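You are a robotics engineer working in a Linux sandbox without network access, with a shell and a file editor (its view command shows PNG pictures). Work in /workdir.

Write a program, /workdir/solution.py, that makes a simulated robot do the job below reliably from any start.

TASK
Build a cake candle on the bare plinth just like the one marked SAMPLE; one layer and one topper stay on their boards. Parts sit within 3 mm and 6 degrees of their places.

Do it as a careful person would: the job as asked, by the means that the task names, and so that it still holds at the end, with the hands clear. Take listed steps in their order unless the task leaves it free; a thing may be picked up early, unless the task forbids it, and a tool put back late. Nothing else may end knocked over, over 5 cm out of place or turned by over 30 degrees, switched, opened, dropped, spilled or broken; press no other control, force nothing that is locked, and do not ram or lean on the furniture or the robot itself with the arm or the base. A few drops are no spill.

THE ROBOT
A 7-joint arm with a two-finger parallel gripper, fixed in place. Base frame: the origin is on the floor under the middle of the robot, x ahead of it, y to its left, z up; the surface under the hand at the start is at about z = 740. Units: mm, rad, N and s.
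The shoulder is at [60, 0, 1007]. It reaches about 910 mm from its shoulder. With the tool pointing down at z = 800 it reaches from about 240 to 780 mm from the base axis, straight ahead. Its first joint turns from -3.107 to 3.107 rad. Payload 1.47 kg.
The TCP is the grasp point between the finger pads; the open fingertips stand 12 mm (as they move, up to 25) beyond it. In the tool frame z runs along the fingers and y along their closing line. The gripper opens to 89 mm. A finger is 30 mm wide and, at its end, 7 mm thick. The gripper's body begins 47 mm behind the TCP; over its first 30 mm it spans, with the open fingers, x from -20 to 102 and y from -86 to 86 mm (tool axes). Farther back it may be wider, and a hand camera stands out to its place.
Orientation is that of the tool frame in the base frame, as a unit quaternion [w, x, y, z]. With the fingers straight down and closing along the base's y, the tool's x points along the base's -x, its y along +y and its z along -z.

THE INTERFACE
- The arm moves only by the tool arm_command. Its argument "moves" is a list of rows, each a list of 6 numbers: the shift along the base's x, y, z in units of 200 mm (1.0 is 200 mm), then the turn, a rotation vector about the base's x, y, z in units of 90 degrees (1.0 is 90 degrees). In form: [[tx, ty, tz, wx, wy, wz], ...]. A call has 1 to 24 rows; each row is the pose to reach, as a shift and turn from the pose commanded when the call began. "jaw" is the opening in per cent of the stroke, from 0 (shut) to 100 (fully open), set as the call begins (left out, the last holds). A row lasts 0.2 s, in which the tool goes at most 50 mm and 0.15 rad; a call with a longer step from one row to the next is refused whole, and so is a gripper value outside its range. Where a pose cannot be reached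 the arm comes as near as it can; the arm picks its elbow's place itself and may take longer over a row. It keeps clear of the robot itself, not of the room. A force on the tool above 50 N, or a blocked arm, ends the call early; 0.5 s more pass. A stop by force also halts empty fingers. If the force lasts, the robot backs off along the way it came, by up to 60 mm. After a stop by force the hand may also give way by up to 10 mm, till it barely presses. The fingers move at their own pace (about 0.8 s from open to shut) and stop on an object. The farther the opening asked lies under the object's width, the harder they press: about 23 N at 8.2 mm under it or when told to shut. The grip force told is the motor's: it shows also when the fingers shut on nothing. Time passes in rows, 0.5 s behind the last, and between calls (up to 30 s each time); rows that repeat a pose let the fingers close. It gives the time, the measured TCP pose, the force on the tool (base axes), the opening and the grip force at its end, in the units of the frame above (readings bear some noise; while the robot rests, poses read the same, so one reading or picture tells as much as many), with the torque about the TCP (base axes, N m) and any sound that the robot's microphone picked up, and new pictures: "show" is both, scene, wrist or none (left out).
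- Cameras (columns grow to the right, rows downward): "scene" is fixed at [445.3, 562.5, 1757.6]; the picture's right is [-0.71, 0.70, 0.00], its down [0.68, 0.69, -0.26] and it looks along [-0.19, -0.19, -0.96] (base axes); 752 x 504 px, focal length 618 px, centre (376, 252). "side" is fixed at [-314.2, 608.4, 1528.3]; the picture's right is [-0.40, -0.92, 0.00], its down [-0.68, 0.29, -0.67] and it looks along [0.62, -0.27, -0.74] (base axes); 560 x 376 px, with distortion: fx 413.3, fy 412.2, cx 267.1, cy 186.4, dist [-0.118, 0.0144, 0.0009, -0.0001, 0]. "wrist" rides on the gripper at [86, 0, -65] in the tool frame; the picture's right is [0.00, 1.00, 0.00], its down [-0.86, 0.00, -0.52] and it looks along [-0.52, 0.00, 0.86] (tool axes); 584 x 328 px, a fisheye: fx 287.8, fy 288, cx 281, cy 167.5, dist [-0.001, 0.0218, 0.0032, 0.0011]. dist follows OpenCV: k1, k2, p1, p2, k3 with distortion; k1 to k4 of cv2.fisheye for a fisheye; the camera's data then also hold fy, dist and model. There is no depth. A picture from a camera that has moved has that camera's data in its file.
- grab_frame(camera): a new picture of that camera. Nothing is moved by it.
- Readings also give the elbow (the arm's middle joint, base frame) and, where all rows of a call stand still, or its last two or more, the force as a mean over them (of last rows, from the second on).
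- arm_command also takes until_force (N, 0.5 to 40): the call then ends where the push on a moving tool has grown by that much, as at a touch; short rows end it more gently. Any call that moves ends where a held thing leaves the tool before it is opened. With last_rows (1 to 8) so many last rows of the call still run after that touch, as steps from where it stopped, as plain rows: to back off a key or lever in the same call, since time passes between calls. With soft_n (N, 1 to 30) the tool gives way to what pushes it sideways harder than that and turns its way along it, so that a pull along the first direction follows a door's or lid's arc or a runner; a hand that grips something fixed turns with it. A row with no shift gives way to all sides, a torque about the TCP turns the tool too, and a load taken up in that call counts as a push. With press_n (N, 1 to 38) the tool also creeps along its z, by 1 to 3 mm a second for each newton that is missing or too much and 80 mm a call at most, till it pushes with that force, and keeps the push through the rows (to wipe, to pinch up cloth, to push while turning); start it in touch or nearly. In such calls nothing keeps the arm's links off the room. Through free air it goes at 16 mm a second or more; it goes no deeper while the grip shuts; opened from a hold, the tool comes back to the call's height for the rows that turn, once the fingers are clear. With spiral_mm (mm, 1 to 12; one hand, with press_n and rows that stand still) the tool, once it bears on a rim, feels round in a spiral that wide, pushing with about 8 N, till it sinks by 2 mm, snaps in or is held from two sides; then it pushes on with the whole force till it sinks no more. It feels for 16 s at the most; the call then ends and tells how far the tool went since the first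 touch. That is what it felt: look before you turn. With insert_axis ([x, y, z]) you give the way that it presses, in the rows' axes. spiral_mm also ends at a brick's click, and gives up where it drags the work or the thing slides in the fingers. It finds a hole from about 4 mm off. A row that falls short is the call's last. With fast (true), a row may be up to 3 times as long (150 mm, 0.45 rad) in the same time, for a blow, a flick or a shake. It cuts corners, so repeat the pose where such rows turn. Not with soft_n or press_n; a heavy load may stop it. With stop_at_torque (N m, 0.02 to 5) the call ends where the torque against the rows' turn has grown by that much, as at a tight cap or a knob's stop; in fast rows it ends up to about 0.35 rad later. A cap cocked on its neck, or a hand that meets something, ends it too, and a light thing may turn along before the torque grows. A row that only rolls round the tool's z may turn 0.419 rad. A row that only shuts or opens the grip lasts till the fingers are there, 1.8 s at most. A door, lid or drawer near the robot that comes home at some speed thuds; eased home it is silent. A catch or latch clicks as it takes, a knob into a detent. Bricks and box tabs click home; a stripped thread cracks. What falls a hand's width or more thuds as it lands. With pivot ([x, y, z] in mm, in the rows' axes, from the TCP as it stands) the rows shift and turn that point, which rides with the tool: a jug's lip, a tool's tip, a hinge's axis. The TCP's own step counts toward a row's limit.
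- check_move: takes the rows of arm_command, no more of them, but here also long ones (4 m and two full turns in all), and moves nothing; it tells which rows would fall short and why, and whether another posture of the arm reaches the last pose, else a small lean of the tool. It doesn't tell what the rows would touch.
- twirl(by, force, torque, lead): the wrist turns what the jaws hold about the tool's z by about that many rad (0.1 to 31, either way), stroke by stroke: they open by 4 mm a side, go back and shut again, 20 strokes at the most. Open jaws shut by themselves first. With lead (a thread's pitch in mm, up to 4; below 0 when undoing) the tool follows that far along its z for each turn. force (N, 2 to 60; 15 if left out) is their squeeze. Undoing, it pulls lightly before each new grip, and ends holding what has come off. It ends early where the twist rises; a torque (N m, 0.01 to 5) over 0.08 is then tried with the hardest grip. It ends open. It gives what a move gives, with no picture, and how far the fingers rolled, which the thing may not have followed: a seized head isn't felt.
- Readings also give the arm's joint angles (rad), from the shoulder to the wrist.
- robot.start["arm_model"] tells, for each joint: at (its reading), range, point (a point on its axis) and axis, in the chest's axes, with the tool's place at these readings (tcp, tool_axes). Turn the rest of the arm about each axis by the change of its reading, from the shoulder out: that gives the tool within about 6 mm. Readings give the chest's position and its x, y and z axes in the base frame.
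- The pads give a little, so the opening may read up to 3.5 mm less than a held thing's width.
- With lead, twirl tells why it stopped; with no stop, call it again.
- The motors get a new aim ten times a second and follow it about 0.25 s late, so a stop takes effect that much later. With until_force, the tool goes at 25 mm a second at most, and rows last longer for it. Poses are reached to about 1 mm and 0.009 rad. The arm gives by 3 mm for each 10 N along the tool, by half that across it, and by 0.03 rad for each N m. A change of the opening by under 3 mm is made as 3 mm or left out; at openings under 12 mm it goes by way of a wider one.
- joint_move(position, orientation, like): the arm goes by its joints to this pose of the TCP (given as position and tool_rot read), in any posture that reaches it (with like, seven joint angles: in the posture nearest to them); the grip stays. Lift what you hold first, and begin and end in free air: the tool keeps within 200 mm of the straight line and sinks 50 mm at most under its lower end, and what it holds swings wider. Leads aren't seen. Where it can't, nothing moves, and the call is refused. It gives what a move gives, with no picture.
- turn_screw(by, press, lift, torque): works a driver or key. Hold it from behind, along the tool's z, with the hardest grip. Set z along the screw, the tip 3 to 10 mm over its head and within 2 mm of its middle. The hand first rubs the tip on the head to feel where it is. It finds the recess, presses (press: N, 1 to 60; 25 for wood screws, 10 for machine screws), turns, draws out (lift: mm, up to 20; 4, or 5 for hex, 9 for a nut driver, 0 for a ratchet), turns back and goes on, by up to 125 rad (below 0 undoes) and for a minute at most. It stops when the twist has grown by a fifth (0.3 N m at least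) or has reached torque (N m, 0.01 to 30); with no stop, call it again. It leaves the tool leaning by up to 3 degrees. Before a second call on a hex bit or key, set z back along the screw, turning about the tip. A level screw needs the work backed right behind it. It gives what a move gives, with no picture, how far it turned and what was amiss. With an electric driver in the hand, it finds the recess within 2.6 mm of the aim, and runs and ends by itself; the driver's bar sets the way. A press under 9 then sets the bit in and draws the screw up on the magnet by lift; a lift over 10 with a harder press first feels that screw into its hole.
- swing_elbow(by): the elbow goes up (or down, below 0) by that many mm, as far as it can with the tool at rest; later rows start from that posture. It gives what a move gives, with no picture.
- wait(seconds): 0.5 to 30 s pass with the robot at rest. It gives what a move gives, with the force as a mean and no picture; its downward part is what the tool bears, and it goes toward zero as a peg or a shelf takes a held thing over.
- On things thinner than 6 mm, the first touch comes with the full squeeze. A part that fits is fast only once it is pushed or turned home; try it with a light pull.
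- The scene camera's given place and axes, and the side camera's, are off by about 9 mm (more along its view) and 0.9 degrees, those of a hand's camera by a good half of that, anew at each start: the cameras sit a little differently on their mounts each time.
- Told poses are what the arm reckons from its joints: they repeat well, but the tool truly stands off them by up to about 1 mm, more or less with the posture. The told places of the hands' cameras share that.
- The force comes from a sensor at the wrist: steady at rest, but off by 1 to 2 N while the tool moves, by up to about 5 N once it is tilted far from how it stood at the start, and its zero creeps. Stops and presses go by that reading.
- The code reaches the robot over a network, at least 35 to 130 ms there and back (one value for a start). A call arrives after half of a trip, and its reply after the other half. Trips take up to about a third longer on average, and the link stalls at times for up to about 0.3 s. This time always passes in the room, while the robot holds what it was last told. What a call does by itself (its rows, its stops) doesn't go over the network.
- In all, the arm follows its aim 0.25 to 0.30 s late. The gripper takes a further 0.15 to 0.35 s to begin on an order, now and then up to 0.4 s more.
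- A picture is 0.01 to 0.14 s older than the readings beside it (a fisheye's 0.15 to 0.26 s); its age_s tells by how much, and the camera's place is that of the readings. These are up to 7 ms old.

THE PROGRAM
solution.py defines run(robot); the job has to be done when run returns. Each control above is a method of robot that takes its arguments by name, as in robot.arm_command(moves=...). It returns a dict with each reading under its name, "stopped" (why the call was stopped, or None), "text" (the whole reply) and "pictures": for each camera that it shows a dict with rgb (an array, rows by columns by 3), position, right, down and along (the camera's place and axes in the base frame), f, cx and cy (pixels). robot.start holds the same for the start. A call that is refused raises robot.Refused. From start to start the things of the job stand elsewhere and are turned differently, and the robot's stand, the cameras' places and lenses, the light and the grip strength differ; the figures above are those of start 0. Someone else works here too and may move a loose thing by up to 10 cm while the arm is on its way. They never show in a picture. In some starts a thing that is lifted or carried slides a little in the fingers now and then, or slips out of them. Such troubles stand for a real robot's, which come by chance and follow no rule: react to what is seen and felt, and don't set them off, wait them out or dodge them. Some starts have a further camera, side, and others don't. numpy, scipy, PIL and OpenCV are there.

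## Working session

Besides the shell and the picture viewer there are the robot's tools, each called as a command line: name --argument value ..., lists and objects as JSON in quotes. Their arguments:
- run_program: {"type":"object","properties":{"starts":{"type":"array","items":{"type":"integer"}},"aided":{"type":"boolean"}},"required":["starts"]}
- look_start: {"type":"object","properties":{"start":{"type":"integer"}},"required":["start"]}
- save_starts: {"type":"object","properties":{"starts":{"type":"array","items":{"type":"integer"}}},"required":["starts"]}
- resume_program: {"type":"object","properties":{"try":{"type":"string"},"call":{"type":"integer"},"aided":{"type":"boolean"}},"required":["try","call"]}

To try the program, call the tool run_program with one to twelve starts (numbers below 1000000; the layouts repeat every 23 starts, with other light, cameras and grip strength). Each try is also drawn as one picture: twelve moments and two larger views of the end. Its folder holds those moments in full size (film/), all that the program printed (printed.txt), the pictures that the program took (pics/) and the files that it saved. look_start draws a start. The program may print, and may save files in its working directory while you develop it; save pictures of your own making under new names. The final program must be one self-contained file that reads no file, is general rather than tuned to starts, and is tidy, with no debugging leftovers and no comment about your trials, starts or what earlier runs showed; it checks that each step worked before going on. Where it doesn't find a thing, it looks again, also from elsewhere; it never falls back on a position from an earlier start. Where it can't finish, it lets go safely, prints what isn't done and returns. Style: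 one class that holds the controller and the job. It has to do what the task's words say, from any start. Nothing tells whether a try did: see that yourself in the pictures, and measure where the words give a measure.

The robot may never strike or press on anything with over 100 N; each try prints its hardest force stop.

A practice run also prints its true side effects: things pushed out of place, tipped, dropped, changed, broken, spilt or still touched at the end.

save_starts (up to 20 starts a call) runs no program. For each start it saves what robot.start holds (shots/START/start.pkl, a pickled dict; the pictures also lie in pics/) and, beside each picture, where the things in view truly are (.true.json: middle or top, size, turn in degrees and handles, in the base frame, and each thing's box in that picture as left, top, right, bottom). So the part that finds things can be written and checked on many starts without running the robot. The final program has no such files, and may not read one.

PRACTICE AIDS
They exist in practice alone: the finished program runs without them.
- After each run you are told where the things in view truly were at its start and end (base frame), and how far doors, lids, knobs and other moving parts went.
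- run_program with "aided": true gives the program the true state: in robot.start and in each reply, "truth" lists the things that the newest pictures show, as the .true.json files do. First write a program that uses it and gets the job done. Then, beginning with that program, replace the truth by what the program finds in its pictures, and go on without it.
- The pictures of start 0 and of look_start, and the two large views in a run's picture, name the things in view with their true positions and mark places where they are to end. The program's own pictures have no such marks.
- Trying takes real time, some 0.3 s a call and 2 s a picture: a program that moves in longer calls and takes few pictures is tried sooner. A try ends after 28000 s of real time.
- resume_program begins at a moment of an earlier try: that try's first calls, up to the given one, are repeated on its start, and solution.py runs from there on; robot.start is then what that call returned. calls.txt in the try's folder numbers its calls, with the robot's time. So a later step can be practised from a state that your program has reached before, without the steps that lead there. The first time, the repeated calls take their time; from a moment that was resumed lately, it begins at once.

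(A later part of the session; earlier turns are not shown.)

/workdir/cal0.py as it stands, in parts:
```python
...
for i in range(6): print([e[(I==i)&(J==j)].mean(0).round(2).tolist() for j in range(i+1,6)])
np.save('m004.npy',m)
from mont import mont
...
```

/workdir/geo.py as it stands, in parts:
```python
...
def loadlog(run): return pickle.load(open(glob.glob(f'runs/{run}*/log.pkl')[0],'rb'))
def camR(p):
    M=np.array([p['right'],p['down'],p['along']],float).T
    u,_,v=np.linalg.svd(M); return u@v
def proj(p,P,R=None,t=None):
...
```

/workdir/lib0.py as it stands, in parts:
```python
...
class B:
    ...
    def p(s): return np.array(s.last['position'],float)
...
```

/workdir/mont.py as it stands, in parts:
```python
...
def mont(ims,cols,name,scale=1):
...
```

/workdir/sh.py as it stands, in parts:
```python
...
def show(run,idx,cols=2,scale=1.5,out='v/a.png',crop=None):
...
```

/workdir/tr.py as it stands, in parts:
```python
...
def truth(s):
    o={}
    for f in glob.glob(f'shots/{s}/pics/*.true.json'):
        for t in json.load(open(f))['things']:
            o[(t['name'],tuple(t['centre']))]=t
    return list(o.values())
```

```bash
cd /workdir && cat solution.py | tail -n 120; cat tr.py mont.py sh.py; nproc; python3 -c "import cv2,scipy,numpy;print(cv2.__version__,scipy.__version__,numpy.__version__)"
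```

```text
import numpy as np, cv2, pickle, time
from scipy.spatial.transform import Rotation as Rot
def qmat(q): return Rot.from_quat([q[1],q[2],q[3],q[0]]).as_matrix()
def toolR(h,tilt=0.0):
    c,s=np.cos(h),np.sin(h)
    R=np.array([[c,s,0],[s,-c,0],[0,0,-1.0]])
    return R@Rot.from_rotvec([0,tilt,0]).as_matrix()
CAMP=np.array([86,0,-65.]); CAMZ=np.array([-0.5167,0,0.8561])
class B:
    def __init__(s,robot):
        s.r=robot; s.last=robot.start; s.n=0; s.log=[]
    @property
    def p(s): return np.array(s.last['position'],float)
    @property
    def R(s): return qmat(s.last['tool_rot'])
    def cmd(s,rows,**k):
        s.last=s.r.arm_command(moves=[list(map(float,r)) for r in rows],**k)
        if s.last['stopped']: print('stopped',s.last['stopped'])
        return s.last
    def head(s):
        R=s.R; h=np.arctan2(R[0,1],-R[1,1]); j=s.last['joint angles']
        return h+2*np.pi*np.round((j[0]-j[6]-h)/2/np.pi)
    def pick_h(s,h,p,period=2*np.pi):
        a=np.arctan2(p[1],p[0]-60)
        return h+period*np.round((a-h)/period)
    def go(s,p,h,tilt=0,step=40,**k):
        p=np.array(p,float)
        while True:
            h0=s.head()
            if abs(h-h0)<2.4: break
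            f=2.0/abs(h-h0)
            s.go(s.p+(p-s.p)*f,h0+(h-h0)*f,tilt,step)
        d=p-s.p; w=Rot.from_matrix(toolR(h,tilt)@s.R.T).as_rotvec()
        n=int(max(1,np.ceil(np.linalg.norm(d)/step),np.ceil(np.linalg.norm(w)/0.14)))
        rows=[np.r_[d/200,w/(np.pi/2)]*(i+1)/n for i in range(n)]
        rows+= [rows[-1]]*min(2,24-n)
        return s.cmd(rows,**k)
    def look(s,P,h,dist,tilt=0,tag=''):
        R=toolR(h,tilt); p=np.array(P)-R@(CAMP+dist*CAMZ)
        s.go(p,h,tilt); print(tag,'err',np.round(s.p-p,1),s.last['joint angles'])
        return s.snap(tag)
    def snap(s,tag='',cam='wrist'):
        r=s.r.grab_frame(camera=cam)
        s.log.append(dict(tag=tag,cam=cam,st={k:v for k,v in s.last.items() if k!='pictures'},**{k:v for k,v in r.items()}))
        if 'position' in r: s.last=r
        return r
    def save(s): pickle.dump(s.log,open('log.pkl','wb'))
    def rep(s,tag=''):
        l=s.last; print(tag,'t',l['time'],'p',l['position'],'F',l['contact_force'],'M',l['moment'],'w',l['gripper_width'],l['grasp_force'],l['stopped'])
    def jaw(s,mm,n=4):
        return s.cmd([[0]*6]*n,jaw=float(np.clip(mm/0.89,0,100)))
    def dz(s,dz,step=5,**k):
        n=int(min(24,np.ceil(abs(dz)/step)))
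        return s.cmd([[0,0,dz*(i+1)/n/200,0,0,0] for i in range(n)],**k)
    def fine(s,p,h,tilt=0):
        s.go(p,h,tilt)
        if np.linalg.norm(s.p-p)>0.4: s.go(p,h,tilt)
def tip(w): return 12-42.04+np.sqrt(55**2-(35.465-(89-w)/2)**2)
def run(robot):
    b=B(robot)
    K={}
    def upd(r):
        for t in r.get('truth',[]):
            n=t['name']
            if n=='cream swirl':
                if 'sw0' not in K: n='sw0'
                elif 'sw1' not in K and np.linalg.norm(np.subtract(K['sw0']['centre'],t['centre']))>200: n='sw1'
                else: n=min([k for k in ('sw0','sw1') if k in K],key=lambda k:np.linalg.norm(np.subtract(K[k]['centre'],t['centre'])))
            if n in K and n!=held[0] and np.linalg.norm(np.subtract(K[n]['centre'],t['centre']))>3: print('!! MOVED',n,b.last['time'],K[n]['centre'],K[n]['yaw'],'->',t['centre'],t['yaw'],t['tilt'])
            K[n]=t
    held=[None]
    upd(robot.start)
    def see(tag): upd(b.snap(tag))
    def inhand(n,tag):
        r=b.snap(tag); c=[t for t in r['truth'] if t['name']==K[n]['name']]
        if not c: print('!! not seen',n); return None
        t=min(c,key=lambda t:np.linalg.norm(np.array(t['centre'])-b.p)); 
        d=b.R.T@(np.array(t['centre'])-b.p)
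        print('  ',n,tag,np.round(d,1),'yaw',round((t['yaw']-np.degrees(b.head())+90)%180-90),'tilt',t['tilt'],'w',b.last['gripper_width'])
        return d
    items=[(n+' wax layer',0,50,754,756+12*i) for i,n in enumerate(['brown','pink','yellow','cream','white'])]
    items+=[('sw0',26,22,753.5,816),('sw1',-26,22,753.5,816),('wax heart',0,13,757,816),('wax strawberry',52,21,755,816),('wax macaron',-52,22,755,816)]
    for n,off,w,zt,ze in items:
        for k in range(3):
            t=K[n]; c=np.array(t['centre']); h=b.pick_h(np.radians(t['yaw']),c,np.pi)
            b.go([c[0],c[1],895],h,jaw=(w+16)/0.89)
            b.go([c[0],c[1],815],h); see(n+' above')
            if np.linalg.norm(np.array(K[n]['centre'])-c)<2: break
        z0=t['foot_top_z'][0]+(9 if 'layer' not in n and 'sw' not in n else 0)
        zg=zt-752+z0+tip(w)
        b.go([c[0],c[1],zg],h); b.jaw(0,4); held[0]=n
        b.go([c[0],c[1],895],h); 
        if b.last['stopped']: print(b.last['text'])
        d=inhand(n,'lifted')
        pl=K['cake plinth']; pc=np.array(pl['centre']); ph=b.pick_h(np.radians(pl['yaw']),pc,np.pi)
        u=np.array([np.cos(ph),np.sin(ph),0]); q=pc+u*off
        if b.last['gripper_width']>5:
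            b.go([q[0],q[1],895],ph)
            if b.last['stopped']: print(b.last['text'])
            d=inhand(n,'over')
        if b.last['gripper_width']<5 or d is None or np.hypot(*d[:2])>20:
            print('!! LOST',n); print(b.last['text']); b.cmd([[0]*6]*3); upd(b.snap('lost',cam='scene')); print(K[n]); held[0]=None;continue
        if abs(d[0])>1.5: q=q-u*d[0]
        b.fine([q[0],q[1],zg-z0+(848 if 'wax' not in n[:3] else 830)],ph)
        b.dz(max(797,zg-z0+ze-3)-b.p[2],4,until_force=6)
        d=inhand(n,'down')
        b.jaw(w+12,3); b.go([b.p[0],b.p[1],895],ph)
        r=b.snap('after'); 
        for t in r['truth']:
            if t['name']==K[n]['name'] and np.hypot(*(np.array(t['centre'])-q)[:2])<20: K[n]=t
        held[0]=None; upd(r)
    b.save()
import json,glob,numpy as np
def truth(s):
    o={}
    for f in glob.glob(f'shots/{s}/pics/*.true.json'):
        for t in json.load(open(f))['things']:
            o[(t['name'],tuple(t['centre']))]=t
    return list(o.values())
import pickle,cv2,numpy as np,sys
def mont(ims,cols,name,scale=1):
    h=max(i.shape[0] for i in ims);w=max(i.shape[1] for i in ims)
    rows=(len(ims)+cols-1)//cols
    o=np.zeros((rows*h,cols*w,3),np.uint8)
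    for k,i in enumerate(ims):
        o[k//cols*h:k//cols*h+i.shape[0],k%cols*w:k%cols*w+i.shape[1]]=i
    if scale!=1:o=cv2.resize(o,None,fx=scale,fy=scale,interpolation=cv2.INTER_CUBIC if scale>1 else cv2.INTER_AREA)
    cv2.imwrite(name,o[:,:,::-1])
import sys,glob,pickle
from mont import *
def show(run,idx,cols=2,scale=1.5,out='v/a.png',crop=None):
    L=pickle.load(open(glob.glob(f'runs/{run}*/**/log.pkl',recursive=True)[0],'rb'))
    ims=[]
    for i in idx:
        e=L[i]; im=e['pictures'][e['cam']]['rgb'].copy()
        if crop: im=im[crop[1]:crop[3],crop[0]:crop[2]].copy()
        cv2.putText(im,f"{i} {e['tag']}",(3,12),0,0.4,(255,0,0),1); ims.append(im)
    mont(ims,cols,out,scale)
    return L
2
4.12.0 1.16.1 2.3.5
```

```bash
cd /workdir && python3 -c "
from sh import *
L=show('004',[0,1,6,7,8,9,10,11],cols=2,scale=1.0)
for i,e in enumerate(L): print(i,e['tag'],e['cam'])
import json
print(json.dumps(L[1]['truth'][0]))
print({k:v for k,v in L[1]['pictures']['wrist'].items() if k!='rgb'})
"; cat t2.py | head -50
```

```text
0 first wrist
1 plinth wrist
2 plinth wrist
3 plinth wrist
4 plinth wrist
5 plinth wrist
6 plinth tilt wrist
7 sample wrist
8 sample wrist
9 white wax layer wrist
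10 white wax layer wrist
11 white wax layer wrist
12 yellow wax layer wrist
13 yellow wax layer wrist
14 yellow wax layer wrist
15 wax strawberry wrist
16 wax strawberry wrist
17 wax strawberry wrist
18 wax blueberry wrist
19 wax blueberry wrist
20 wax blueberry wrist
21 wax heart wrist
22 wax heart wrist
23 wax heart wrist
24 wax macaron wrist
25 wax macaron wrist
26 wax macaron wrist
27 brown wax layer wrist
28 brown wax layer wrist
29 brown wax layer wrist
{"name": "cake plinth", "centre": [406.0, 480.0, 791.0], "size": [172.0, 80.0, 103.0], "yaw": -131.0, "tilt": 0, "foot_top_z": [740.0, 843.0]}
{'position': array([398.2, 386.6, 943. ]), 'right': array([-9.967e-01,  8.100e-02,  6.000e-04]), 'down': array([0.0697, 0.853 , 0.5173]), 'along': array([ 0.0413,  0.5157, -0.8558]), 'f': 287.8, 'cx': 281.0, 'cy': 167.5, 'fy': 288.0, 'dist': array([-0.001 ,  0.0218,  0.0032,  0.0011]), 'model': 'fisheye', 'age_s': 0.205}
from geo import *
from tr import truth
import collections
np.set_printoptions(suppress=True,linewidth=150)
C=collections.defaultdict(list)
def samp(p,P):
    q=proj(p,P); ok=(q[:,0]>2)&(q[:,0]<581)&(q[:,1]>2)&(q[:,1]<235)
    if ok.mean()<0.7: return None
    q=q[ok].round().astype(int); return p['rgb'][q[:,1],q[:,0]].astype(float)
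for s in list(range(46))+[63,67,86,90]:
    d=pickle.load(open(f'shots/{s}/start.pkl','rb'));p=d['pictures']['wrist']
    T={t['name']:t for t in truth(s)}
    c=np.array(T['cake plinth']['centre']); g=np.mgrid[-150:151:10,-150:151:10].reshape(2,-1).T
    q=proj(p,np.c_[g+c[:2],np.full(len(g),740)]);ok=(q[:,0]>2)&(q[:,0]<581)&(q[:,1]>2)&(q[:,1]<235);q=q[ok].round().astype(int)
    if len(q)<100: continue
    v=p['rgb'][q[:,1],q[:,0]].astype(float); w=np.median(v[v.sum(1)>np.percentile(v.sum(1),40)],0)
    C['table'].append(w)
    for n,t in T.items():
        y=np.radians(t['yaw']);u=np.array([np.cos(y),np.sin(y),0]);vv=np.array([-u[1],u[0],0]);c=np.array(t['centre'])
        if 'wax layer' in n:
            P=np.array([c+a*u+b*vv+[0,0,6] for a in range(-50,51,5) for b in range(-12,13,4)])
            x=samp(p,P)
            if x is not None: C[n].append(np.r_[np.median(x,0)/w,np.median(x,0).max()])
        if n=='pink wax layer' or n=='yellow wax layer':
            P=np.array([c+a*u+b*vv+[0,0,-6] for a in range(-70,71,5) for b in (-42,-40,-38,38,40,42)])
            x=samp(p,P)
            if x is not None: C['wood'].append(np.r_[np.median(x,0)/w,0])
        if t['size'][0]<25 and n.split()[-1] in('heart','strawberry','macaron','blueberry','swirl'):
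            P=np.array([c+[a,b,8] for a in range(-16,17,2) for b in range(-16,17,2)])
            x=samp(p,P)
            if x is None: continue
            x=x/w; k={'heart':x[:,0]+x[:,2]-2*x[:,1],'strawberry':x[:,0]-x[:,1],'macaron':x[:,2]-x[:,1],'blueberry':x[:,2]-x[:,0],'swirl':x[:,1]}[n.split()[-1]]
            C[n].append(np.r_[np.median(x[np.argsort(-k)[:30]],0),0])
print(np.array(C.pop('table')).round().astype(int).tolist())
for n,v in C.items():
    v=np.array(v); h=cv2.cvtColor(v[None,:,:3].astype(np.float32),cv2.COLOR_RGB2HSV)[0]; h[:,0]=(h[:,0]+90)%360-90
    print('%-17s'%n,len(v),np.median(v[:,:3],0).round(2),'H',np.percentile(h[:,0],[0,10,50,90,100]).round(),'S',np.percentile(h[:,1],[0,10,50,90,100]).round(2),'V',np.percentile(h[:,2],[0,10,50,90,100]).round(2),v[:,3].max())
```

View /workdir/v/a.png

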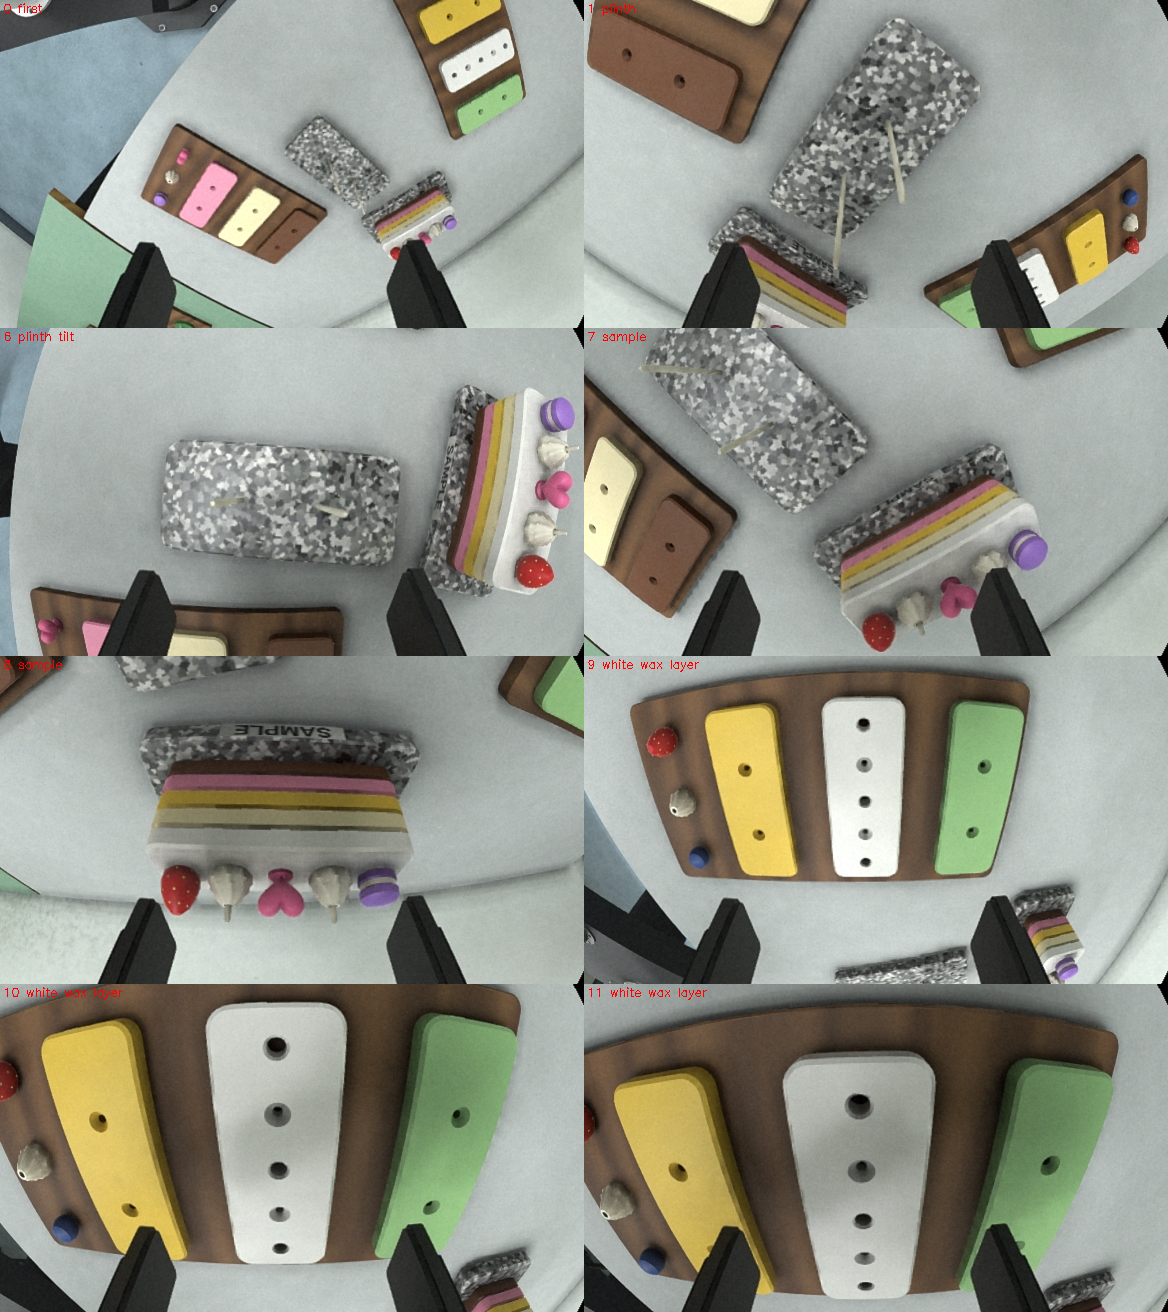

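```bash
cd /workdir && cat > lay.py <<'E'
from tr import truth
import numpy as np,cv2,pickle
from mont import mont
ims=[]
col={'brown':(110,60,30),'pink':(255,150,190),'yellow':(240,200,30),'cream':(250,240,190),'white':(255,255,255),'green':(120,220,110)}
for s in range(23):
    im=np.full((300,300,3),120,np.uint8)
    f=lambda P:np.round(np.stack([(np.asarray(P)[...,0]+150)/3.5,300-(np.asarray(P)[...,1]+100)/3.5],-1)).astype(np.int32)
    cv2.circle(im,tuple(map(int,f([60,0]))),int(724/3.5),(255,0,0),1);cv2.circle(im,tuple(map(int,f([60,0]))),3,(255,0,0),1)
    for t in sorted(truth(s),key=lambda t:t['centre'][2]):
        c=np.array(t['centre'][:2]);y=np.radians(t['yaw']);u=np.array([np.cos(y),np.sin(y)]);v=np.array([-u[1],u[0]]);a,b=np.array(t['size'][:2])/2
        P=np.array([c+i*a*u+j*b*v for i,j in((1,1),(1,-1),(-1,-1),(-1,1))])
        k=col.get(t['name'].split()[0],(0,0,0) if 'plinth' in t['name'] else (0,0,255) if 'ample' in t['name'].lower() else (60,40,20) if 'board' in t['name'] else (200,0,200))
        cv2.fillPoly(im,[f(P)],k)
    d=pickle.load(open(f'shots/{s}/start.pkl','rb')); cv2.circle(im,tuple(map(int,f(d['position'][:2]))),3,(0,255,255),-1)
    cv2.putText(im,str(s),(3,15),0,0.5,(255,255,255),1); ims.append(im)
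mont(ims,6,'v/a.png',0.85)
print(set(t['name'] for s in range(23) for t in truth(s)))
for s in range(0,23,2):
    d=pickle.load(open(f'shots/{s}/start.pkl','rb')); p=d['pictures']['scene']; a=p['position']+p['along']*(740-p['position'][2])/p['along'][2]
    print(s,d['position'],a.round(),d['joint angles'])
E
python3 lay.py
```

```text
{'brown wax layer', 'cream wax layer', 'wax heart', 'wax strawberry', 'sample cake candle', 'wax blueberry', 'yellow wax layer', 'strawberry layer board', 'wax macaron', 'white wax layer', 'cream swirl', 'cake plinth', 'macaron layer board', 'pink wax layer', 'green wax layer'}
0 [261.8, 387.6, 1073.5] [249. 363. 740.] [1.077, -0.145, 0.012, 1.894, 0.002, 1.393, -2.053]
2 [263.4, 363.7, 1068.0] [337. 336. 740.] [1.025, -0.211, 0.033, 1.976, 0.007, 1.377, -2.087]
4 [402.2, 73.0, 1121.0] [397. 462. 740.] [1.403, -0.7, -0.766, 1.974, -0.468, 1.698, -2.438]
6 [391.0, 363.6, 1061.8] [214. 336. 740.] [0.829, 0.042, 0.003, 1.719, 0.0, 1.379, -2.309]
8 [209.0, 433.7, 1078.9] [431. 267. 740.] [1.223, -0.068, 0.016, 1.796, 0.002, 1.414, -1.902]
10 [253.5, 265.6, 1049.1] [454. 261. 740.] [0.935, -0.511, 0.003, 2.283, 0.002, 1.374, -2.203]
12 [379.3, 97.4, 1072.5] [366. 412. 740.] [1.194, -0.661, -0.635, 2.183, -0.374, 1.52, -2.456]
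14 [77.7, 480.6, 1093.5] [451. 321. 740.] [1.532, 0.012, 0.002, 1.665, 0.0, 1.464, -1.606]
16 [357.0, 328.5, 1110.4] [291. 296. 740.] [0.826, -0.112, 0.01, 1.752, 0.0, 1.499, -2.307]
18 [191.4, 342.3, 1090.3] [265. 403. 740.] [1.222, -0.375, -0.014, 2.058, -0.005, 1.457, -1.932]
20 [249.1, 288.3, 1054.5] [316. 471. 740.] [0.99, -0.456, 0.0, 2.225, 0.002, 1.374, -2.152]
22 [423.2, 237.7, 1047.0] [227. 288. 740.] [0.735, -0.155, -0.143, 1.977, -0.023, 1.318, -2.541]
```

View /workdir/v/a.png

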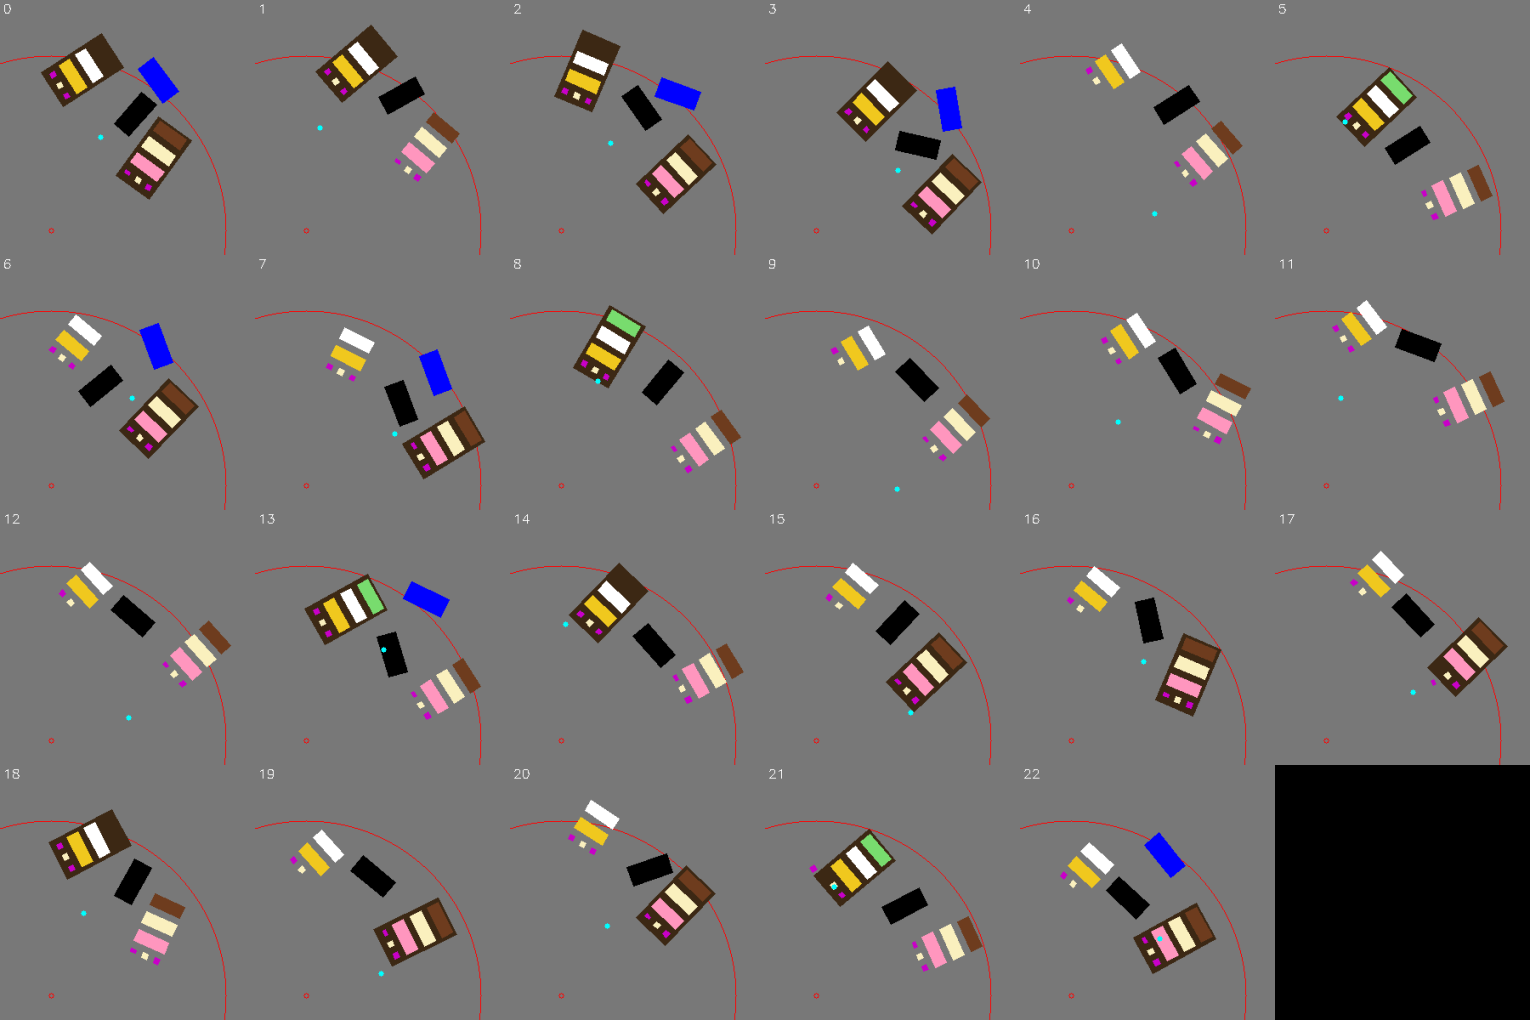

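```bash
cd /workdir && python3 -c "
import pickle,numpy as np
d=pickle.load(open('shots/0/start.pkl','rb'))
print(d.keys()); print(d['arm_model'])
from tr import truth
for s in (0,1,2,3,17):
    print([(t['name'].split()[-1] if 'layer' not in t['name'] else t['name'][:5],t['yaw']) for t in truth(s)])
"
cat > t3.py <<'E'
from geo import *
from mont import mont
L=loadlog('004'); m=np.load('m004.npy')
def pose(p,m):
    R=camR(p); return R@Rot.from_rotvec(m[3:6]).as_matrix(), p['position']+R@m[:3]
def side(p,c,span=40,res=0.16):
    R,t=pose(p,m); d=c-t; d/=np.linalg.norm(d); u=np.cross(d,[0,0,1.]);u/=np.linalg.norm(u); v=np.cross(d,u)
    g=np.arange(-span/2,span/2,res);U,V=np.meshgrid(g,g);P=c+U[...,None]*u+V[...,None]*v
    q=proj(p,P,R,t).astype(np.float32); im=cv2.remap(p['rgb'],q[...,0],q[...,1],cv2.INTER_CUBIC)
    cv2.putText(im,'%d'%np.degrees(np.arcsin(-d[2])),(3,12),0,.4,(255,255,0),1); return im
ims=[]
p=L[8]['pictures']['wrist']; t=[t for t in L[8]['truth'] if 'sample' in t['name']][0]; y=np.radians(t['yaw']);u=np.array([np.cos(y),np.sin(y),0]);c=np.array(t['centre']);c[2]=827
for k in (-52,-26,0,26,52): ims.append(side(p,c+k*u))
for i in (16,17,19,20,22,23,25,26):
    p=L[i]['pictures']['wrist']; t=[t for t in L[i]['truth'] if t['name']==L[i]['tag']][0]; c=np.array(t['centre']);c[2]=763
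    ims.append(side(p,c))
for i in (16,25):
    p=L[i]['pictures']['wrist']; t0=[t for t in L[i]['truth'] if t['name']==L[i]['tag']][0]
    t=min([t for t in L[i]['truth'] if 'swirl' in t['name']],key=lambda t:np.linalg.norm(np.subtract(t['centre'],t0['centre']))); ims.append(side(p,np.array(t['centre'])))
mont(ims,5,'v/a.png')
E
python3 t3.py
```

```text
dict_keys(['stopped', 'text', 'time', 'position', 'tool_rot', 'contact_force', 'moment', 'gripper_width', 'grasp_force', 'joint angles', 'elbow', 'chest position', 'chest axes', 'pictures', 'arm_model'])
{'at': [1.07722, -0.14416, 0.01222, 1.89281, 0.00209, 1.39225, -2.05303], 'range': [[-3.05433, 3.05433], [-2.02458, 2.05949], [-3.05433, 3.05433], [-0.05236, 3.15905], [-3.05433, 3.05433], [-1.65806, 3.10669], [-3.05433, 3.05433]], 'point': [[60.0, 0.0, 0.0], [60.0, 0.0, 0.0], [40.1, -37.1, 290.0], [64.1, 9.0, 297.5], [226.5, 319.9, 313.2], [226.5, 319.9, 313.2], [261.8, 387.4, 216.2]], 'axis': [[0.0, 0.0, 1.0], [-0.8806, 0.4738, 0.0], [-0.068, -0.1265, 0.9896], [-0.8863, 0.4631, -0.0018], [0.456, 0.8722, -0.177], [-0.8861, 0.4634, 0.0003], [0.0, 0.0007, -1.0]], 'slides': [False, False, False, False, False, False, False], 'tcp': [261.8, 387.5, 66.4], 'tool_axes': [[-1.0, -0.0004, 0.0], [-0.0004, 1.0, 0.0007], [0.0, 0.0007, -1.0]]}
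[('plinth', -131.0), ('brown', -36.0), ('pink ', -36.0), ('yello', -57.0), ('cream', -36.0), ('white', -57.0), ('swirl', -57.0), ('swirl', -36.0), ('macaron', -36.0), ('heart', -36.0), ('strawberry', -57.0), ('blueberry', -57.0), ('macar', -36.0), ('straw', -57.0), ('candle', -53.0)]
[('plinth', -151.0), ('brown', -40.0), ('pink ', -40.0), ('yello', -50.0), ('cream', -40.0), ('white', -50.0), ('swirl', -50.0), ('swirl', -40.0), ('macaron', -40.0), ('heart', -40.0), ('strawberry', -50.0), ('blueberry', -50.0), ('straw', -50.0)]
[('plinth', -55.0), ('brown', -47.0), ('pink ', -47.0), ('yello', -23.0), ('cream', -47.0), ('white', -23.0), ('swirl', -23.0), ('swirl', -47.0), ('macaron', -47.0), ('heart', -47.0), ('strawberry', -23.0), ('blueberry', -23.0), ('macar', -47.0), ('straw', -23.0), ('candle', -20.0)]
[('plinth', -13.0), ('brown', -44.0), ('pink ', -44.0), ('yello', -45.0), ('cream', -44.0), ('white', -45.0), ('swirl', -45.0), ('swirl', -44.0), ('macaron', -44.0), ('heart', -44.0), ('strawberry', -45.0), ('blueberry', -45.0), ('macar', -44.0), ('straw', -45.0), ('candle', -81.0)]
[('plinth', -47.0), ('brown', -46.0), ('pink ', -46.0), ('yello', -46.0), ('cream', -46.0), ('white', -46.0), ('swirl', -46.0), ('swirl', -46.0), ('macaron', -46.0), ('heart', -54.0), ('strawberry', -46.0), ('macar', -46.0)]
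```

View /workdir/v/a.png

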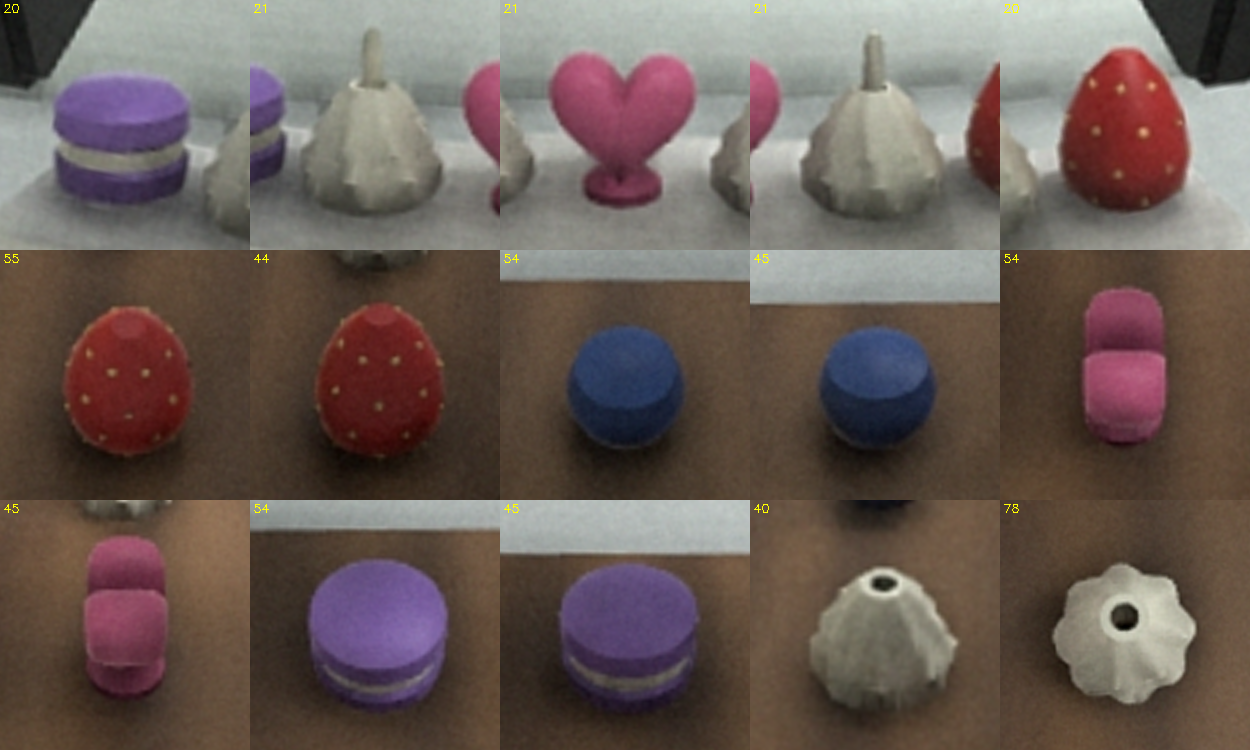

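View /workdir/start0/pics/000_scene.png

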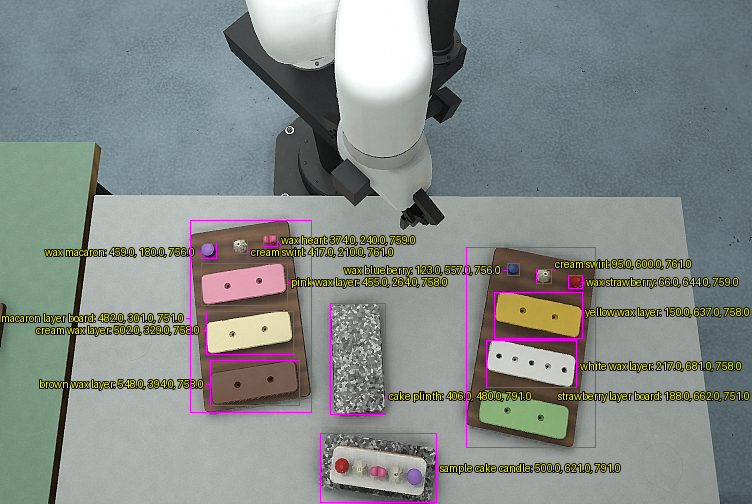

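```bash
cd /workdir && ls runs runs/007_start5 && head -c 1500 runs/007_start5/calls.txt && grep -n -A3 "LOST" runs/007_start{0,5}/printed.txt | cut -c1-420; du -sh runs; df -h . | tail -1
```

```text
runs:
003_start21
004_start0
005_start3
006_start3
007_start0
007_start1
007_start10
007_start17
007_start2
007_start21
007_start4
007_start5
007_start6
007_start7
007_start8
007_start9

runs/007_start5:
calls.txt
film
film.png
log.pkl
pics
printed.txt
solution.py
1 4.0 s arm_command
2 8.5 s arm_command
3 10.1 s arm_command
4 10.2 s grab_frame
5 11.4 s arm_command
6 13.4 s arm_command
7 15.0 s arm_command
8 15.1 s grab_frame
9 18.7 s arm_command
10 18.8 s grab_frame
11 20.0 s arm_command
12 24.4 s arm_command
13 24.4 s grab_frame
14 26.1 s arm_command
15 27.7 s arm_command
16 27.7 s grab_frame
17 31.4 s arm_command
18 33.0 s arm_command
19 33.0 s grab_frame
20 34.2 s arm_command
21 36.2 s arm_command
22 37.9 s arm_command
23 37.9 s grab_frame
24 41.5 s arm_command
25 41.6 s grab_frame
26 42.8 s arm_command
27 44.0 s arm_command
28 48.4 s arm_command
29 48.5 s grab_frame
30 50.1 s arm_command
31 51.7 s arm_command
32 51.8 s grab_frame
33 55.4 s arm_command
34 56.8 s arm_command
35 56.9 s grab_frame
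36 58.1 s arm_command
37 60.1 s arm_command
38 61.7 s arm_command
39 61.8 s grab_frame
40 65.6 s arm_command
41 65.7 s grab_frame
42 66.9 s arm_command
43 68.1 s arm_command
44 72.5 s arm_command
45 72.6 s grab_frame
46 74.2 s arm_command
47 75.8 s arm_command
48 75.9 s grab_frame
49 79.5 s arm_command
50 81.1 s arm_command
51 81.2 s grab_frame
52 82.4 s arm_command
53 84.8 s arm_command
54 86.1 s arm_command
55 86.2 s grab_frame
56 89.8 s arm_command
57 89.9 s grab_frame
58 91.1 s arm_command
59 91.2 s grab_frame
60 94.8 s arm_command
61 96.4 s arm_command
62 96.5 s grab_frame
63 97.7 s arm_command
64 100.2 s arm_command
65 101.8 s arm_command
66 101.9 s grab_frame
67 105.5 s arm_command
68 105.6 s grab_frame
69 106.8 s arm_command
70 108.0 runs/007_start0/printed.txt:37:!! LOST sw1
runs/007_start0/printed.txt-38-time: 151.6
runs/007_start0/printed.txt-39-position: [408.5, 287.3, 894.6]
runs/007_start0/printed.txt-40-tool_rot: [0.003, 0.996, -0.086, 0.001]
--
runs/007_start5/printed.txt:28:!! LOST cream wax layer
runs/007_start5/printed.txt-29-time: 89.8
runs/007_start5/printed.txt-30-position: [393.7, 353.6, 894.7]
runs/007_start5/printed.txt-31-tool_rot: [-0.001, 0.962, 0.274, 0.001]
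--
runs/007_start5/printed.txt:63:!! LOST sw0
runs/007_start5/printed.txt-64-time: 125.6
runs/007_start5/printed.txt-65-position: [240.5, 419.1, 895.1]
runs/007_start5/printed.txt-66-tool_rot: [0.0, 0.584, 0.812, 0.0]
648M	runs
/dev/vda        252G  2.2G   79G   3% /
```

```bash
mkdir -p /workdir/src && cd /workdir/src && cat > s0.py <<'E'
"""Builds a copy of the sample cake candle on the bare plinth.

Lengths are in mm, angles in rad, and a pose is a 4 x 4 matrix in the base frame. A part's
origin is the middle of the face that it stands on, with z up and x along its longer side.
"""
import itertools
from types import SimpleNamespace as Record

import cv2
import numpy as np
from scipy import ndimage, optimize
from scipy.spatial.transform import Rotation

# The arm and the hand.
STROKE = 89.0
STRAIGHTEST_ELBOW = 0.68
CAMERA_DOWN = 0.54          # the tool's pitch at which the wrist camera looks straight down
FINGER_ROW = 238            # the wrist picture shows the fingers below this row

# The kit.
TABLE_HEIGHT = 740.0
BOARD = np.array([168.0, 296.0, 12.0])
PLINTH = np.array([172.0, 80.0, 16.0])
LAYER = np.array([136.0, 50.0, 12.0])
WICKS = (-26.0, 26.0)
WICK_LENGTH = 87.0
PEG_HOLES = (0.0, -52.0, 52.0)
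PEG_LENGTH = 9.0
LAYER_COUNT = 5

UP = np.array([0.0, 0.0, 1.0])


class Unfinished(Exception):
    """A step of the job cannot be done."""


def shift(x=0.0, y=0.0, z=0.0):
    frame = np.eye(4)
    frame[:3, 3] = x, y, z
    return frame


def turn(x=0.0, y=0.0, z=0.0):
    frame = np.eye(4)
    frame[:3, :3] = cv2.Rodrigues(np.array([x, y, z], float))[0]
    return frame


def pose(axes, position):
    frame = shift(*position)
    frame[:3, :3] = axes
    return frame


def apply(frame, points):
    return np.asarray(points) @ frame[:3, :3].T + frame[:3, 3]


def offset(start, goal):
    """The shift and the rotation vector, in base axes, that lead from one pose to another."""
    rotation = Rotation.from_matrix(goal[:3, :3] @ start[:3, :3].T)
    return goal[:3, 3] - start[:3, 3], rotation.as_rotvec()


def gap(first, second):
    return np.linalg.norm(first[:3, 3] - second[:3, 3])


def heading(frame):
    return np.arctan2(frame[1, 0], frame[0, 0])


def grid(*axes):
    return np.stack(np.meshgrid(*axes, indexing="ij"), -1).astype(float)


def fingertip(opening):
    """How far the fingertips stand beyond the TCP."""
    return np.sqrt(55.0 ** 2 - (opening / 2 - 9.035) ** 2) - 30.04


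E
cat > s1.py <<'E'
class CakeBuilder:
    """The arm's controller and the job."""

    def __init__(self, robot):
        self.robot = robot
        self.state = robot.start
        self.arm = robot.start["arm_model"]
        self.chest = pose(np.transpose(self.state["chest axes"]), self.state["chest position"])
        self.shoulder = apply(self.chest, self.arm["point"][1])
        self.lens = robot.start["pictures"]["wrist"]
        axes = np.transpose([self.lens[axis] for axis in ("right", "down", "along")])
        camera = pose(Rotation.from_matrix(axes).as_matrix(), self.lens["position"])
        self.mount = np.linalg.inv(self.tool) @ camera
        self.table = TABLE_HEIGHT
        self.table_colour = np.zeros(3, np.float32)
        self.plinth = self.sample = self.granite = None
        self.boards, self.parts, self.steps = [], [], []

    # ---------------------------------------------------------------- the arm

    @property
    def tool(self):
        w, x, y, z = self.state["tool_rot"]
        return pose(Rotation.from_quat([x, y, z, w]).as_matrix(), self.state["position"])

    def bearing(self, point):
        return np.arctan2(point[1] - self.shoulder[1], point[0] - self.shoulder[0])

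    def forward(self, joints):
        """The tool's pose and the Jacobian at these joint angles."""
        frame, points, axes = self.chest, [], []
        changes = joints - self.arm["at"]
        for point, axis, change in zip(self.arm["point"], self.arm["axis"], changes):
            points.append(apply(frame, point))
            axes.append(frame[:3, :3] @ axis)
            joint = turn(*np.multiply(axis, change))
            joint[:3, 3] = point - joint[:3, :3] @ point
            frame = frame @ joint
        tool = frame @ pose(np.transpose(self.arm["tool_axes"]), self.arm["tcp"])
        return tool, np.c_[np.cross(axes, tool[:3, 3] - points), axes].T

    def solve(self, goal):
        """Joint angles that reach a pose with the elbow up and room to spare, or None."""
        low, high = np.transpose(self.arm["range"])
        weights = np.repeat([1 / 300, 1], 3)
        for wrist_roll in (0.0, 2.2, -2.2):
            joints = np.array([self.bearing(goal[:3, 3]), 0.4, 0, 1.8, wrist_roll, 1.2, 0])
            joints[6] = heading(np.linalg.inv(self.forward(joints)[0]) @ goal)
            for _ in range(20):
                tool, jacobian = self.forward(joints)
                error = np.concatenate(offset(tool, goal)) * weights
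                if np.linalg.norm(error) < 1e-3:
                    joints = (joints + np.pi) % (2 * np.pi) - np.pi
                    if joints[5] > 0.3 and np.all((low + 0.06 < joints) & (joints < high - 0.06)):
                        return joints
                    break
                jacobian = np.delete(jacobian, 2, axis=1) * weights[:, None]
                step = np.linalg.solve(jacobian.T @ jacobian + 1e-4 * np.eye(6), jacobian.T @ error)
                joints += np.insert(step, 2, 0) / max(1, np.abs(step).max() / 0.6)
                joints[3] = max(joints[3], STRAIGHTEST_ELBOW)
        return None

    def command(self, poses, **options):
        here = self.tool
        offsets = (offset(here, goal) for goal in poses)
        rows = [np.r_[way / 200, rotation / (np.pi / 2)].tolist() for way, rotation in offsets]
        self.state = self.robot.arm_command(moves=rows, **options)

    def move(self, *goals, pace=40.0, settle=2, **options):
        """Goes through the goals on straight lines, by at most `pace` a row."""
        poses, start = [], self.tool
        for goal in goals:
            way, rotation = offset(start, goal)
            rows = int(max(np.linalg.norm(way) / pace, np.linalg.norm(rotation) / 0.125)) + 1
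            for share in np.linspace(0, 1, rows + 1)[1:]:
                axes = (turn(*rotation * share) @ start)[:3, :3]
                poses.append(pose(axes, start[:3, 3] + way * share))
            start = goal
        poses += [start] * settle
        for first in range(0, len(poses), 24):
            self.command(poses[first:first + 24], **options)
            if self.state["stopped"]:
                return

    def set_opening(self, opening):
        self.command([self.tool] * 3, jaw=float(np.clip(100 * opening / STROKE, 0, 100)))

    def repose(self, goal, joints):
        """Goes to a pose by the joints, so as to arrive in the given posture."""
        x, y, z, w = Rotation.from_matrix(goal[:3, :3]).as_quat()
        self.state = self.robot.joint_move(position=goal[:3, 3].tolist(),
                                           orientation=[w, x, y, z], like=joints.tolist())

    def route(self, goal, joints):
        """Poses on the straight line to a goal that turn the tool the way its joints allow."""
        here, start = self.tool[:3, 3], np.array(self.state["joint angles"])
        legs = int(np.abs(joints - start).max() / 1.2) + 1
        return [pose(self.forward(start + (joints - start) * share)[0][:3, :3],
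                     here + (goal[:3, 3] - here) * share)
                for share in np.linspace(0, 1, legs + 1)[1:-1]] + [goal]

E
cat > s2.py <<'E'
    # ---------------------------------------------------------------- the wrist camera

    def photograph(self):
        """A view whose pixels hold the logarithms of brightness, red/green and blue/green."""
        rgb = self.robot.grab_frame(camera="wrist")["pictures"]["wrist"]["rgb"]
        light = np.log(cv2.GaussianBlur(rgb.astype(np.float32), (0, 0), 0.5) + 4)
        red, green, blue = light.transpose(2, 0, 1)
        return Record(tool=self.tool, image=np.dstack([light.mean(2), red - green, blue - green]))

    def project(self, view, points):
        local = apply(np.linalg.inv(view.tool @ self.mount), points)
        radius = np.hypot(local[..., 0], local[..., 1]) + 1e-9
        angle = np.arctan2(radius, local[..., 2])
        bent = angle * np.polyval([*self.lens["dist"][::-1], 1], angle ** 2) / radius
        focal, centre = (self.lens["f"], self.lens["fy"]), (self.lens["cx"], self.lens["cy"])
        return local[..., :2] * bent[..., None] * focal + centre

    def colours(self, view, points):
        """The colours seen at these points, relative to the table's; NaN where unseen."""
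        pixels = self.project(view, points).astype(np.float32)
        rows = pixels.reshape(len(pixels), -1, 2)
        seen = cv2.remap(view.image, rows, None, cv2.INTER_LINEAR, borderValue=(np.nan,) * 3)
        return seen.reshape(*pixels.shape[:-1], 3) - self.table_colour

    def camera_pose(self, eye, bearing, pitch=CAMERA_DOWN):
        """The tool pose that puts the camera at `eye`, drawn in where the arm is too short."""
        goal = turn(z=bearing) @ turn(x=np.pi) @ turn(y=pitch)
        goal[:3, 3] = eye - goal[:3, :3] @ self.mount[:3, 3]
        for _ in range(20):
            if self.solve(goal) is not None:
                return goal
            inward = (self.shoulder - goal[:3, 3]) * [1, 1, 0]
            goal[:3, 3] += 20 * inward / np.linalg.norm(inward)
        raise Unfinished("a viewpoint is out of reach")

E
cd .. && cat > build.py <<'E'
import sys,glob
parts=sorted(glob.glob('src/s[0-9].py'))
core=''.join(open(p).read() for p in parts)
open('core.py','w').write(core)
extra=''.join(open(f).read() for f in sys.argv[1:])
open('solution.py','w').write(core+extra)
E
cat > rec.py <<'E'


import pickle as _pk
class Rec:
    """dev: records every call"""
    def __init__(s, robot):
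        s.r=robot; s.start=robot.start; s.Refused=robot.Refused; s.tag=''; s.log=[dict(call='start',args={},tag='',reply=robot.start)]
    def __getattr__(s, name):
        f=getattr(s.r,name)
        def g(**k):
            try: r=f(**k)
            except s.Refused as e:
                s.log.append(dict(call=name,args=k,tag=s.tag,refused=str(e),reply={})); raise
            s.log.append(dict(call=name,args=k,tag=s.tag,reply=r)); return r
        return g
    def save(s): _pk.dump(s.log,open('log.pkl','wb'))
E
cat > col1.py <<'E'
def run(robot):
    r=Rec(robot); b=CakeBuilder(r); K={}
    def upd(x):
        for t in x.get('truth',[]):
            n=t['name']
            if n=='cream swirl':
                n=next((k for k in K if k.startswith('sw') and np.linalg.norm(np.subtract(K[k]['centre'],t['centre']))<150),'sw%d'%sum(k.startswith('sw') for k in K))
            K[n]=t
    upd(robot.start)
    def go(goal):
        j=b.solve(goal)
        if abs(b.state['joint angles'][2])>0.4: b.repose(goal,j); b.move(goal)
        else: b.move(*b.route(goal,j))
        if gap(b.tool,goal)>3: print('short',r.tag,gap(b.tool,goal),b.state['joint angles'])
    def see(tag,goal):
        r.tag=tag; go(goal); b.photograph(); upd(r.log[-1]['reply'])
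    def pol(az,rad,z): return np.array([60+rad*np.cos(az),rad*np.sin(az),z])
    try:
        sc=robot.start['pictures']['scene']; mid=b.bearing(sc['position']+sc['along']*(740-sc['position'][2])/sc['along'][2])
        for rad,azs in((530,(-.45,0,.45)),(740,(.42,0,-.42))):
            for a in azs: see('survey',b.camera_pose(pol(mid+a,rad,1050),mid+a))
        c=np.array(K['cake plinth']['centre']); az=b.bearing(c)
        for dh,pitch in((0,.54),(-1.1,0),(-2.4,0),(0,0),(1.2,.4),(2.4,0)):
            h=az+dh; d=np.array([np.cos(h),np.sin(h),0]); H=185 if pitch==0 else 215
            see('calib',b.camera_pose(np.r_[c[:2],756+H]+d*H*np.tan(.54-pitch),h,pitch))
        t=K['sample cake candle']; c=np.array(t['centre']); az=b.bearing(c); y=np.radians(t['yaw']); n=np.array([-np.sin(y),np.cos(y),0])
        if n@(c-b.shoulder)>0: n=-n
        for dist in(100,190): see('sample',b.camera_pose(np.r_[c[:2],975]+n*dist,az+0.7*((np.arctan2(-n[1],-n[0])-az+np.pi)%(2*np.pi)-np.pi),0.54+np.arctan2(dist,180)*0.6))
        for n in sorted([k for k in K if 'wax' in k or k.startswith('sw')],key=lambda k:b.bearing(K[k]['centre'])):
            c=np.array(K[n]['centre']); az=b.bearing(c); side=np.array([-np.sin(az),np.cos(az),0])
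            for s in(-70,70): see('part:'+n,b.camera_pose(np.r_[c[:2],972]+s*side,az))
    finally:
        r.save()
E
python3 build.py rec.py col1.py && python3 - <<'E'
import pickle,time,numpy as np
from core import *
np.set_printoptions(suppress=True,precision=3)
for s in (0,4,9):
    d=pickle.load(open(f'shots/{s}/start.pkl','rb')); b=CakeBuilder(Record(start=d))
    print(offset(b.forward(np.array(d['joint angles']))[0],b.tool))
t=time.time()
for r in (400,600,700,715,720,730):
    g=pose(turn(x=np.pi)[:3,:3],[60+r,0,777]); print(r,b.solve(g))
print(time.time()-t)
for h in (0,1.57,3.0):
  for p in (.8,1.57): print(h,p,b.solve(shift(660,0,830)@turn(z=h)@turn(x=np.pi)@turn(y=p)))
print(b.solve(shift(660,0,830)@turn(z=.15)@turn(x=np.pi)@turn(y=1.57)))
E
```

```text
(array([-0.051,  0.756,  0.298]), array([ 0., -0.,  0.]))
(array([ 0.269, -0.368,  0.208]), array([ 0.001,  0.001, -0.001]))
(array([ 0.081, -0.115,  0.352]), array([-0.   ,  0.001, -0.001]))
400 [ 0.     0.145  0.     2.506 -0.     0.491  0.   ]
600 [ 0.     0.669  0.     1.665 -0.     0.808  0.   ]
700 [ 0.     1.065  0.     0.955 -0.     1.121  0.   ]
715 [ 0.     1.18   0.     0.744 -0.     1.217  0.   ]
720 None
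730 None
0.05023646354675293
0 0.8 None
0 1.57 None
1.57 0.8 [-0.262  0.761  0.     1.468  0.806  1.288 -2.221]
1.57 1.57 [-0.424  1.225  0.     1.083  1.276  1.879 -2.354]
3.0 0.8 None
3.0 1.57 None
None
```

```bash
cd /workdir && python3 - <<'E'
s=open('src/s2.py').read()
i=s.index('    def camera_pose')
s=s[:i]+'''    def camera_pose(self, eye, bearing, pitch=CAMERA_DOWN):
        """The tool pose that puts the camera at `eye`, or as near to it as the arm can."""
        inward = -direction(self.bearing(eye))
        for back, less in itertools.product(range(0, 400, 20), (0.0, 0.15, 0.3)):
            goal = turn(z=bearing) @ turn(x=np.pi) @ turn(y=pitch - less)
            goal[:3, 3] = eye + back * inward - goal[:3, :3] @ self.mount[:3, 3]
            if self.solve(goal) is not None:
                return goal
        raise Unfinished("a viewpoint is out of reach")

'''
open('src/s2.py','w').write(s)
s=open('src/s0.py').read()
s=s.replace('''def grid(*axes):''','''def direction(angle):
    return np.array([np.cos(angle), np.sin(angle), 0.0])


def grid(*axes):''')
open('src/s0.py','w').write(s)
E
python3 build.py rec.py col1.py
```

```text
(no output)
```

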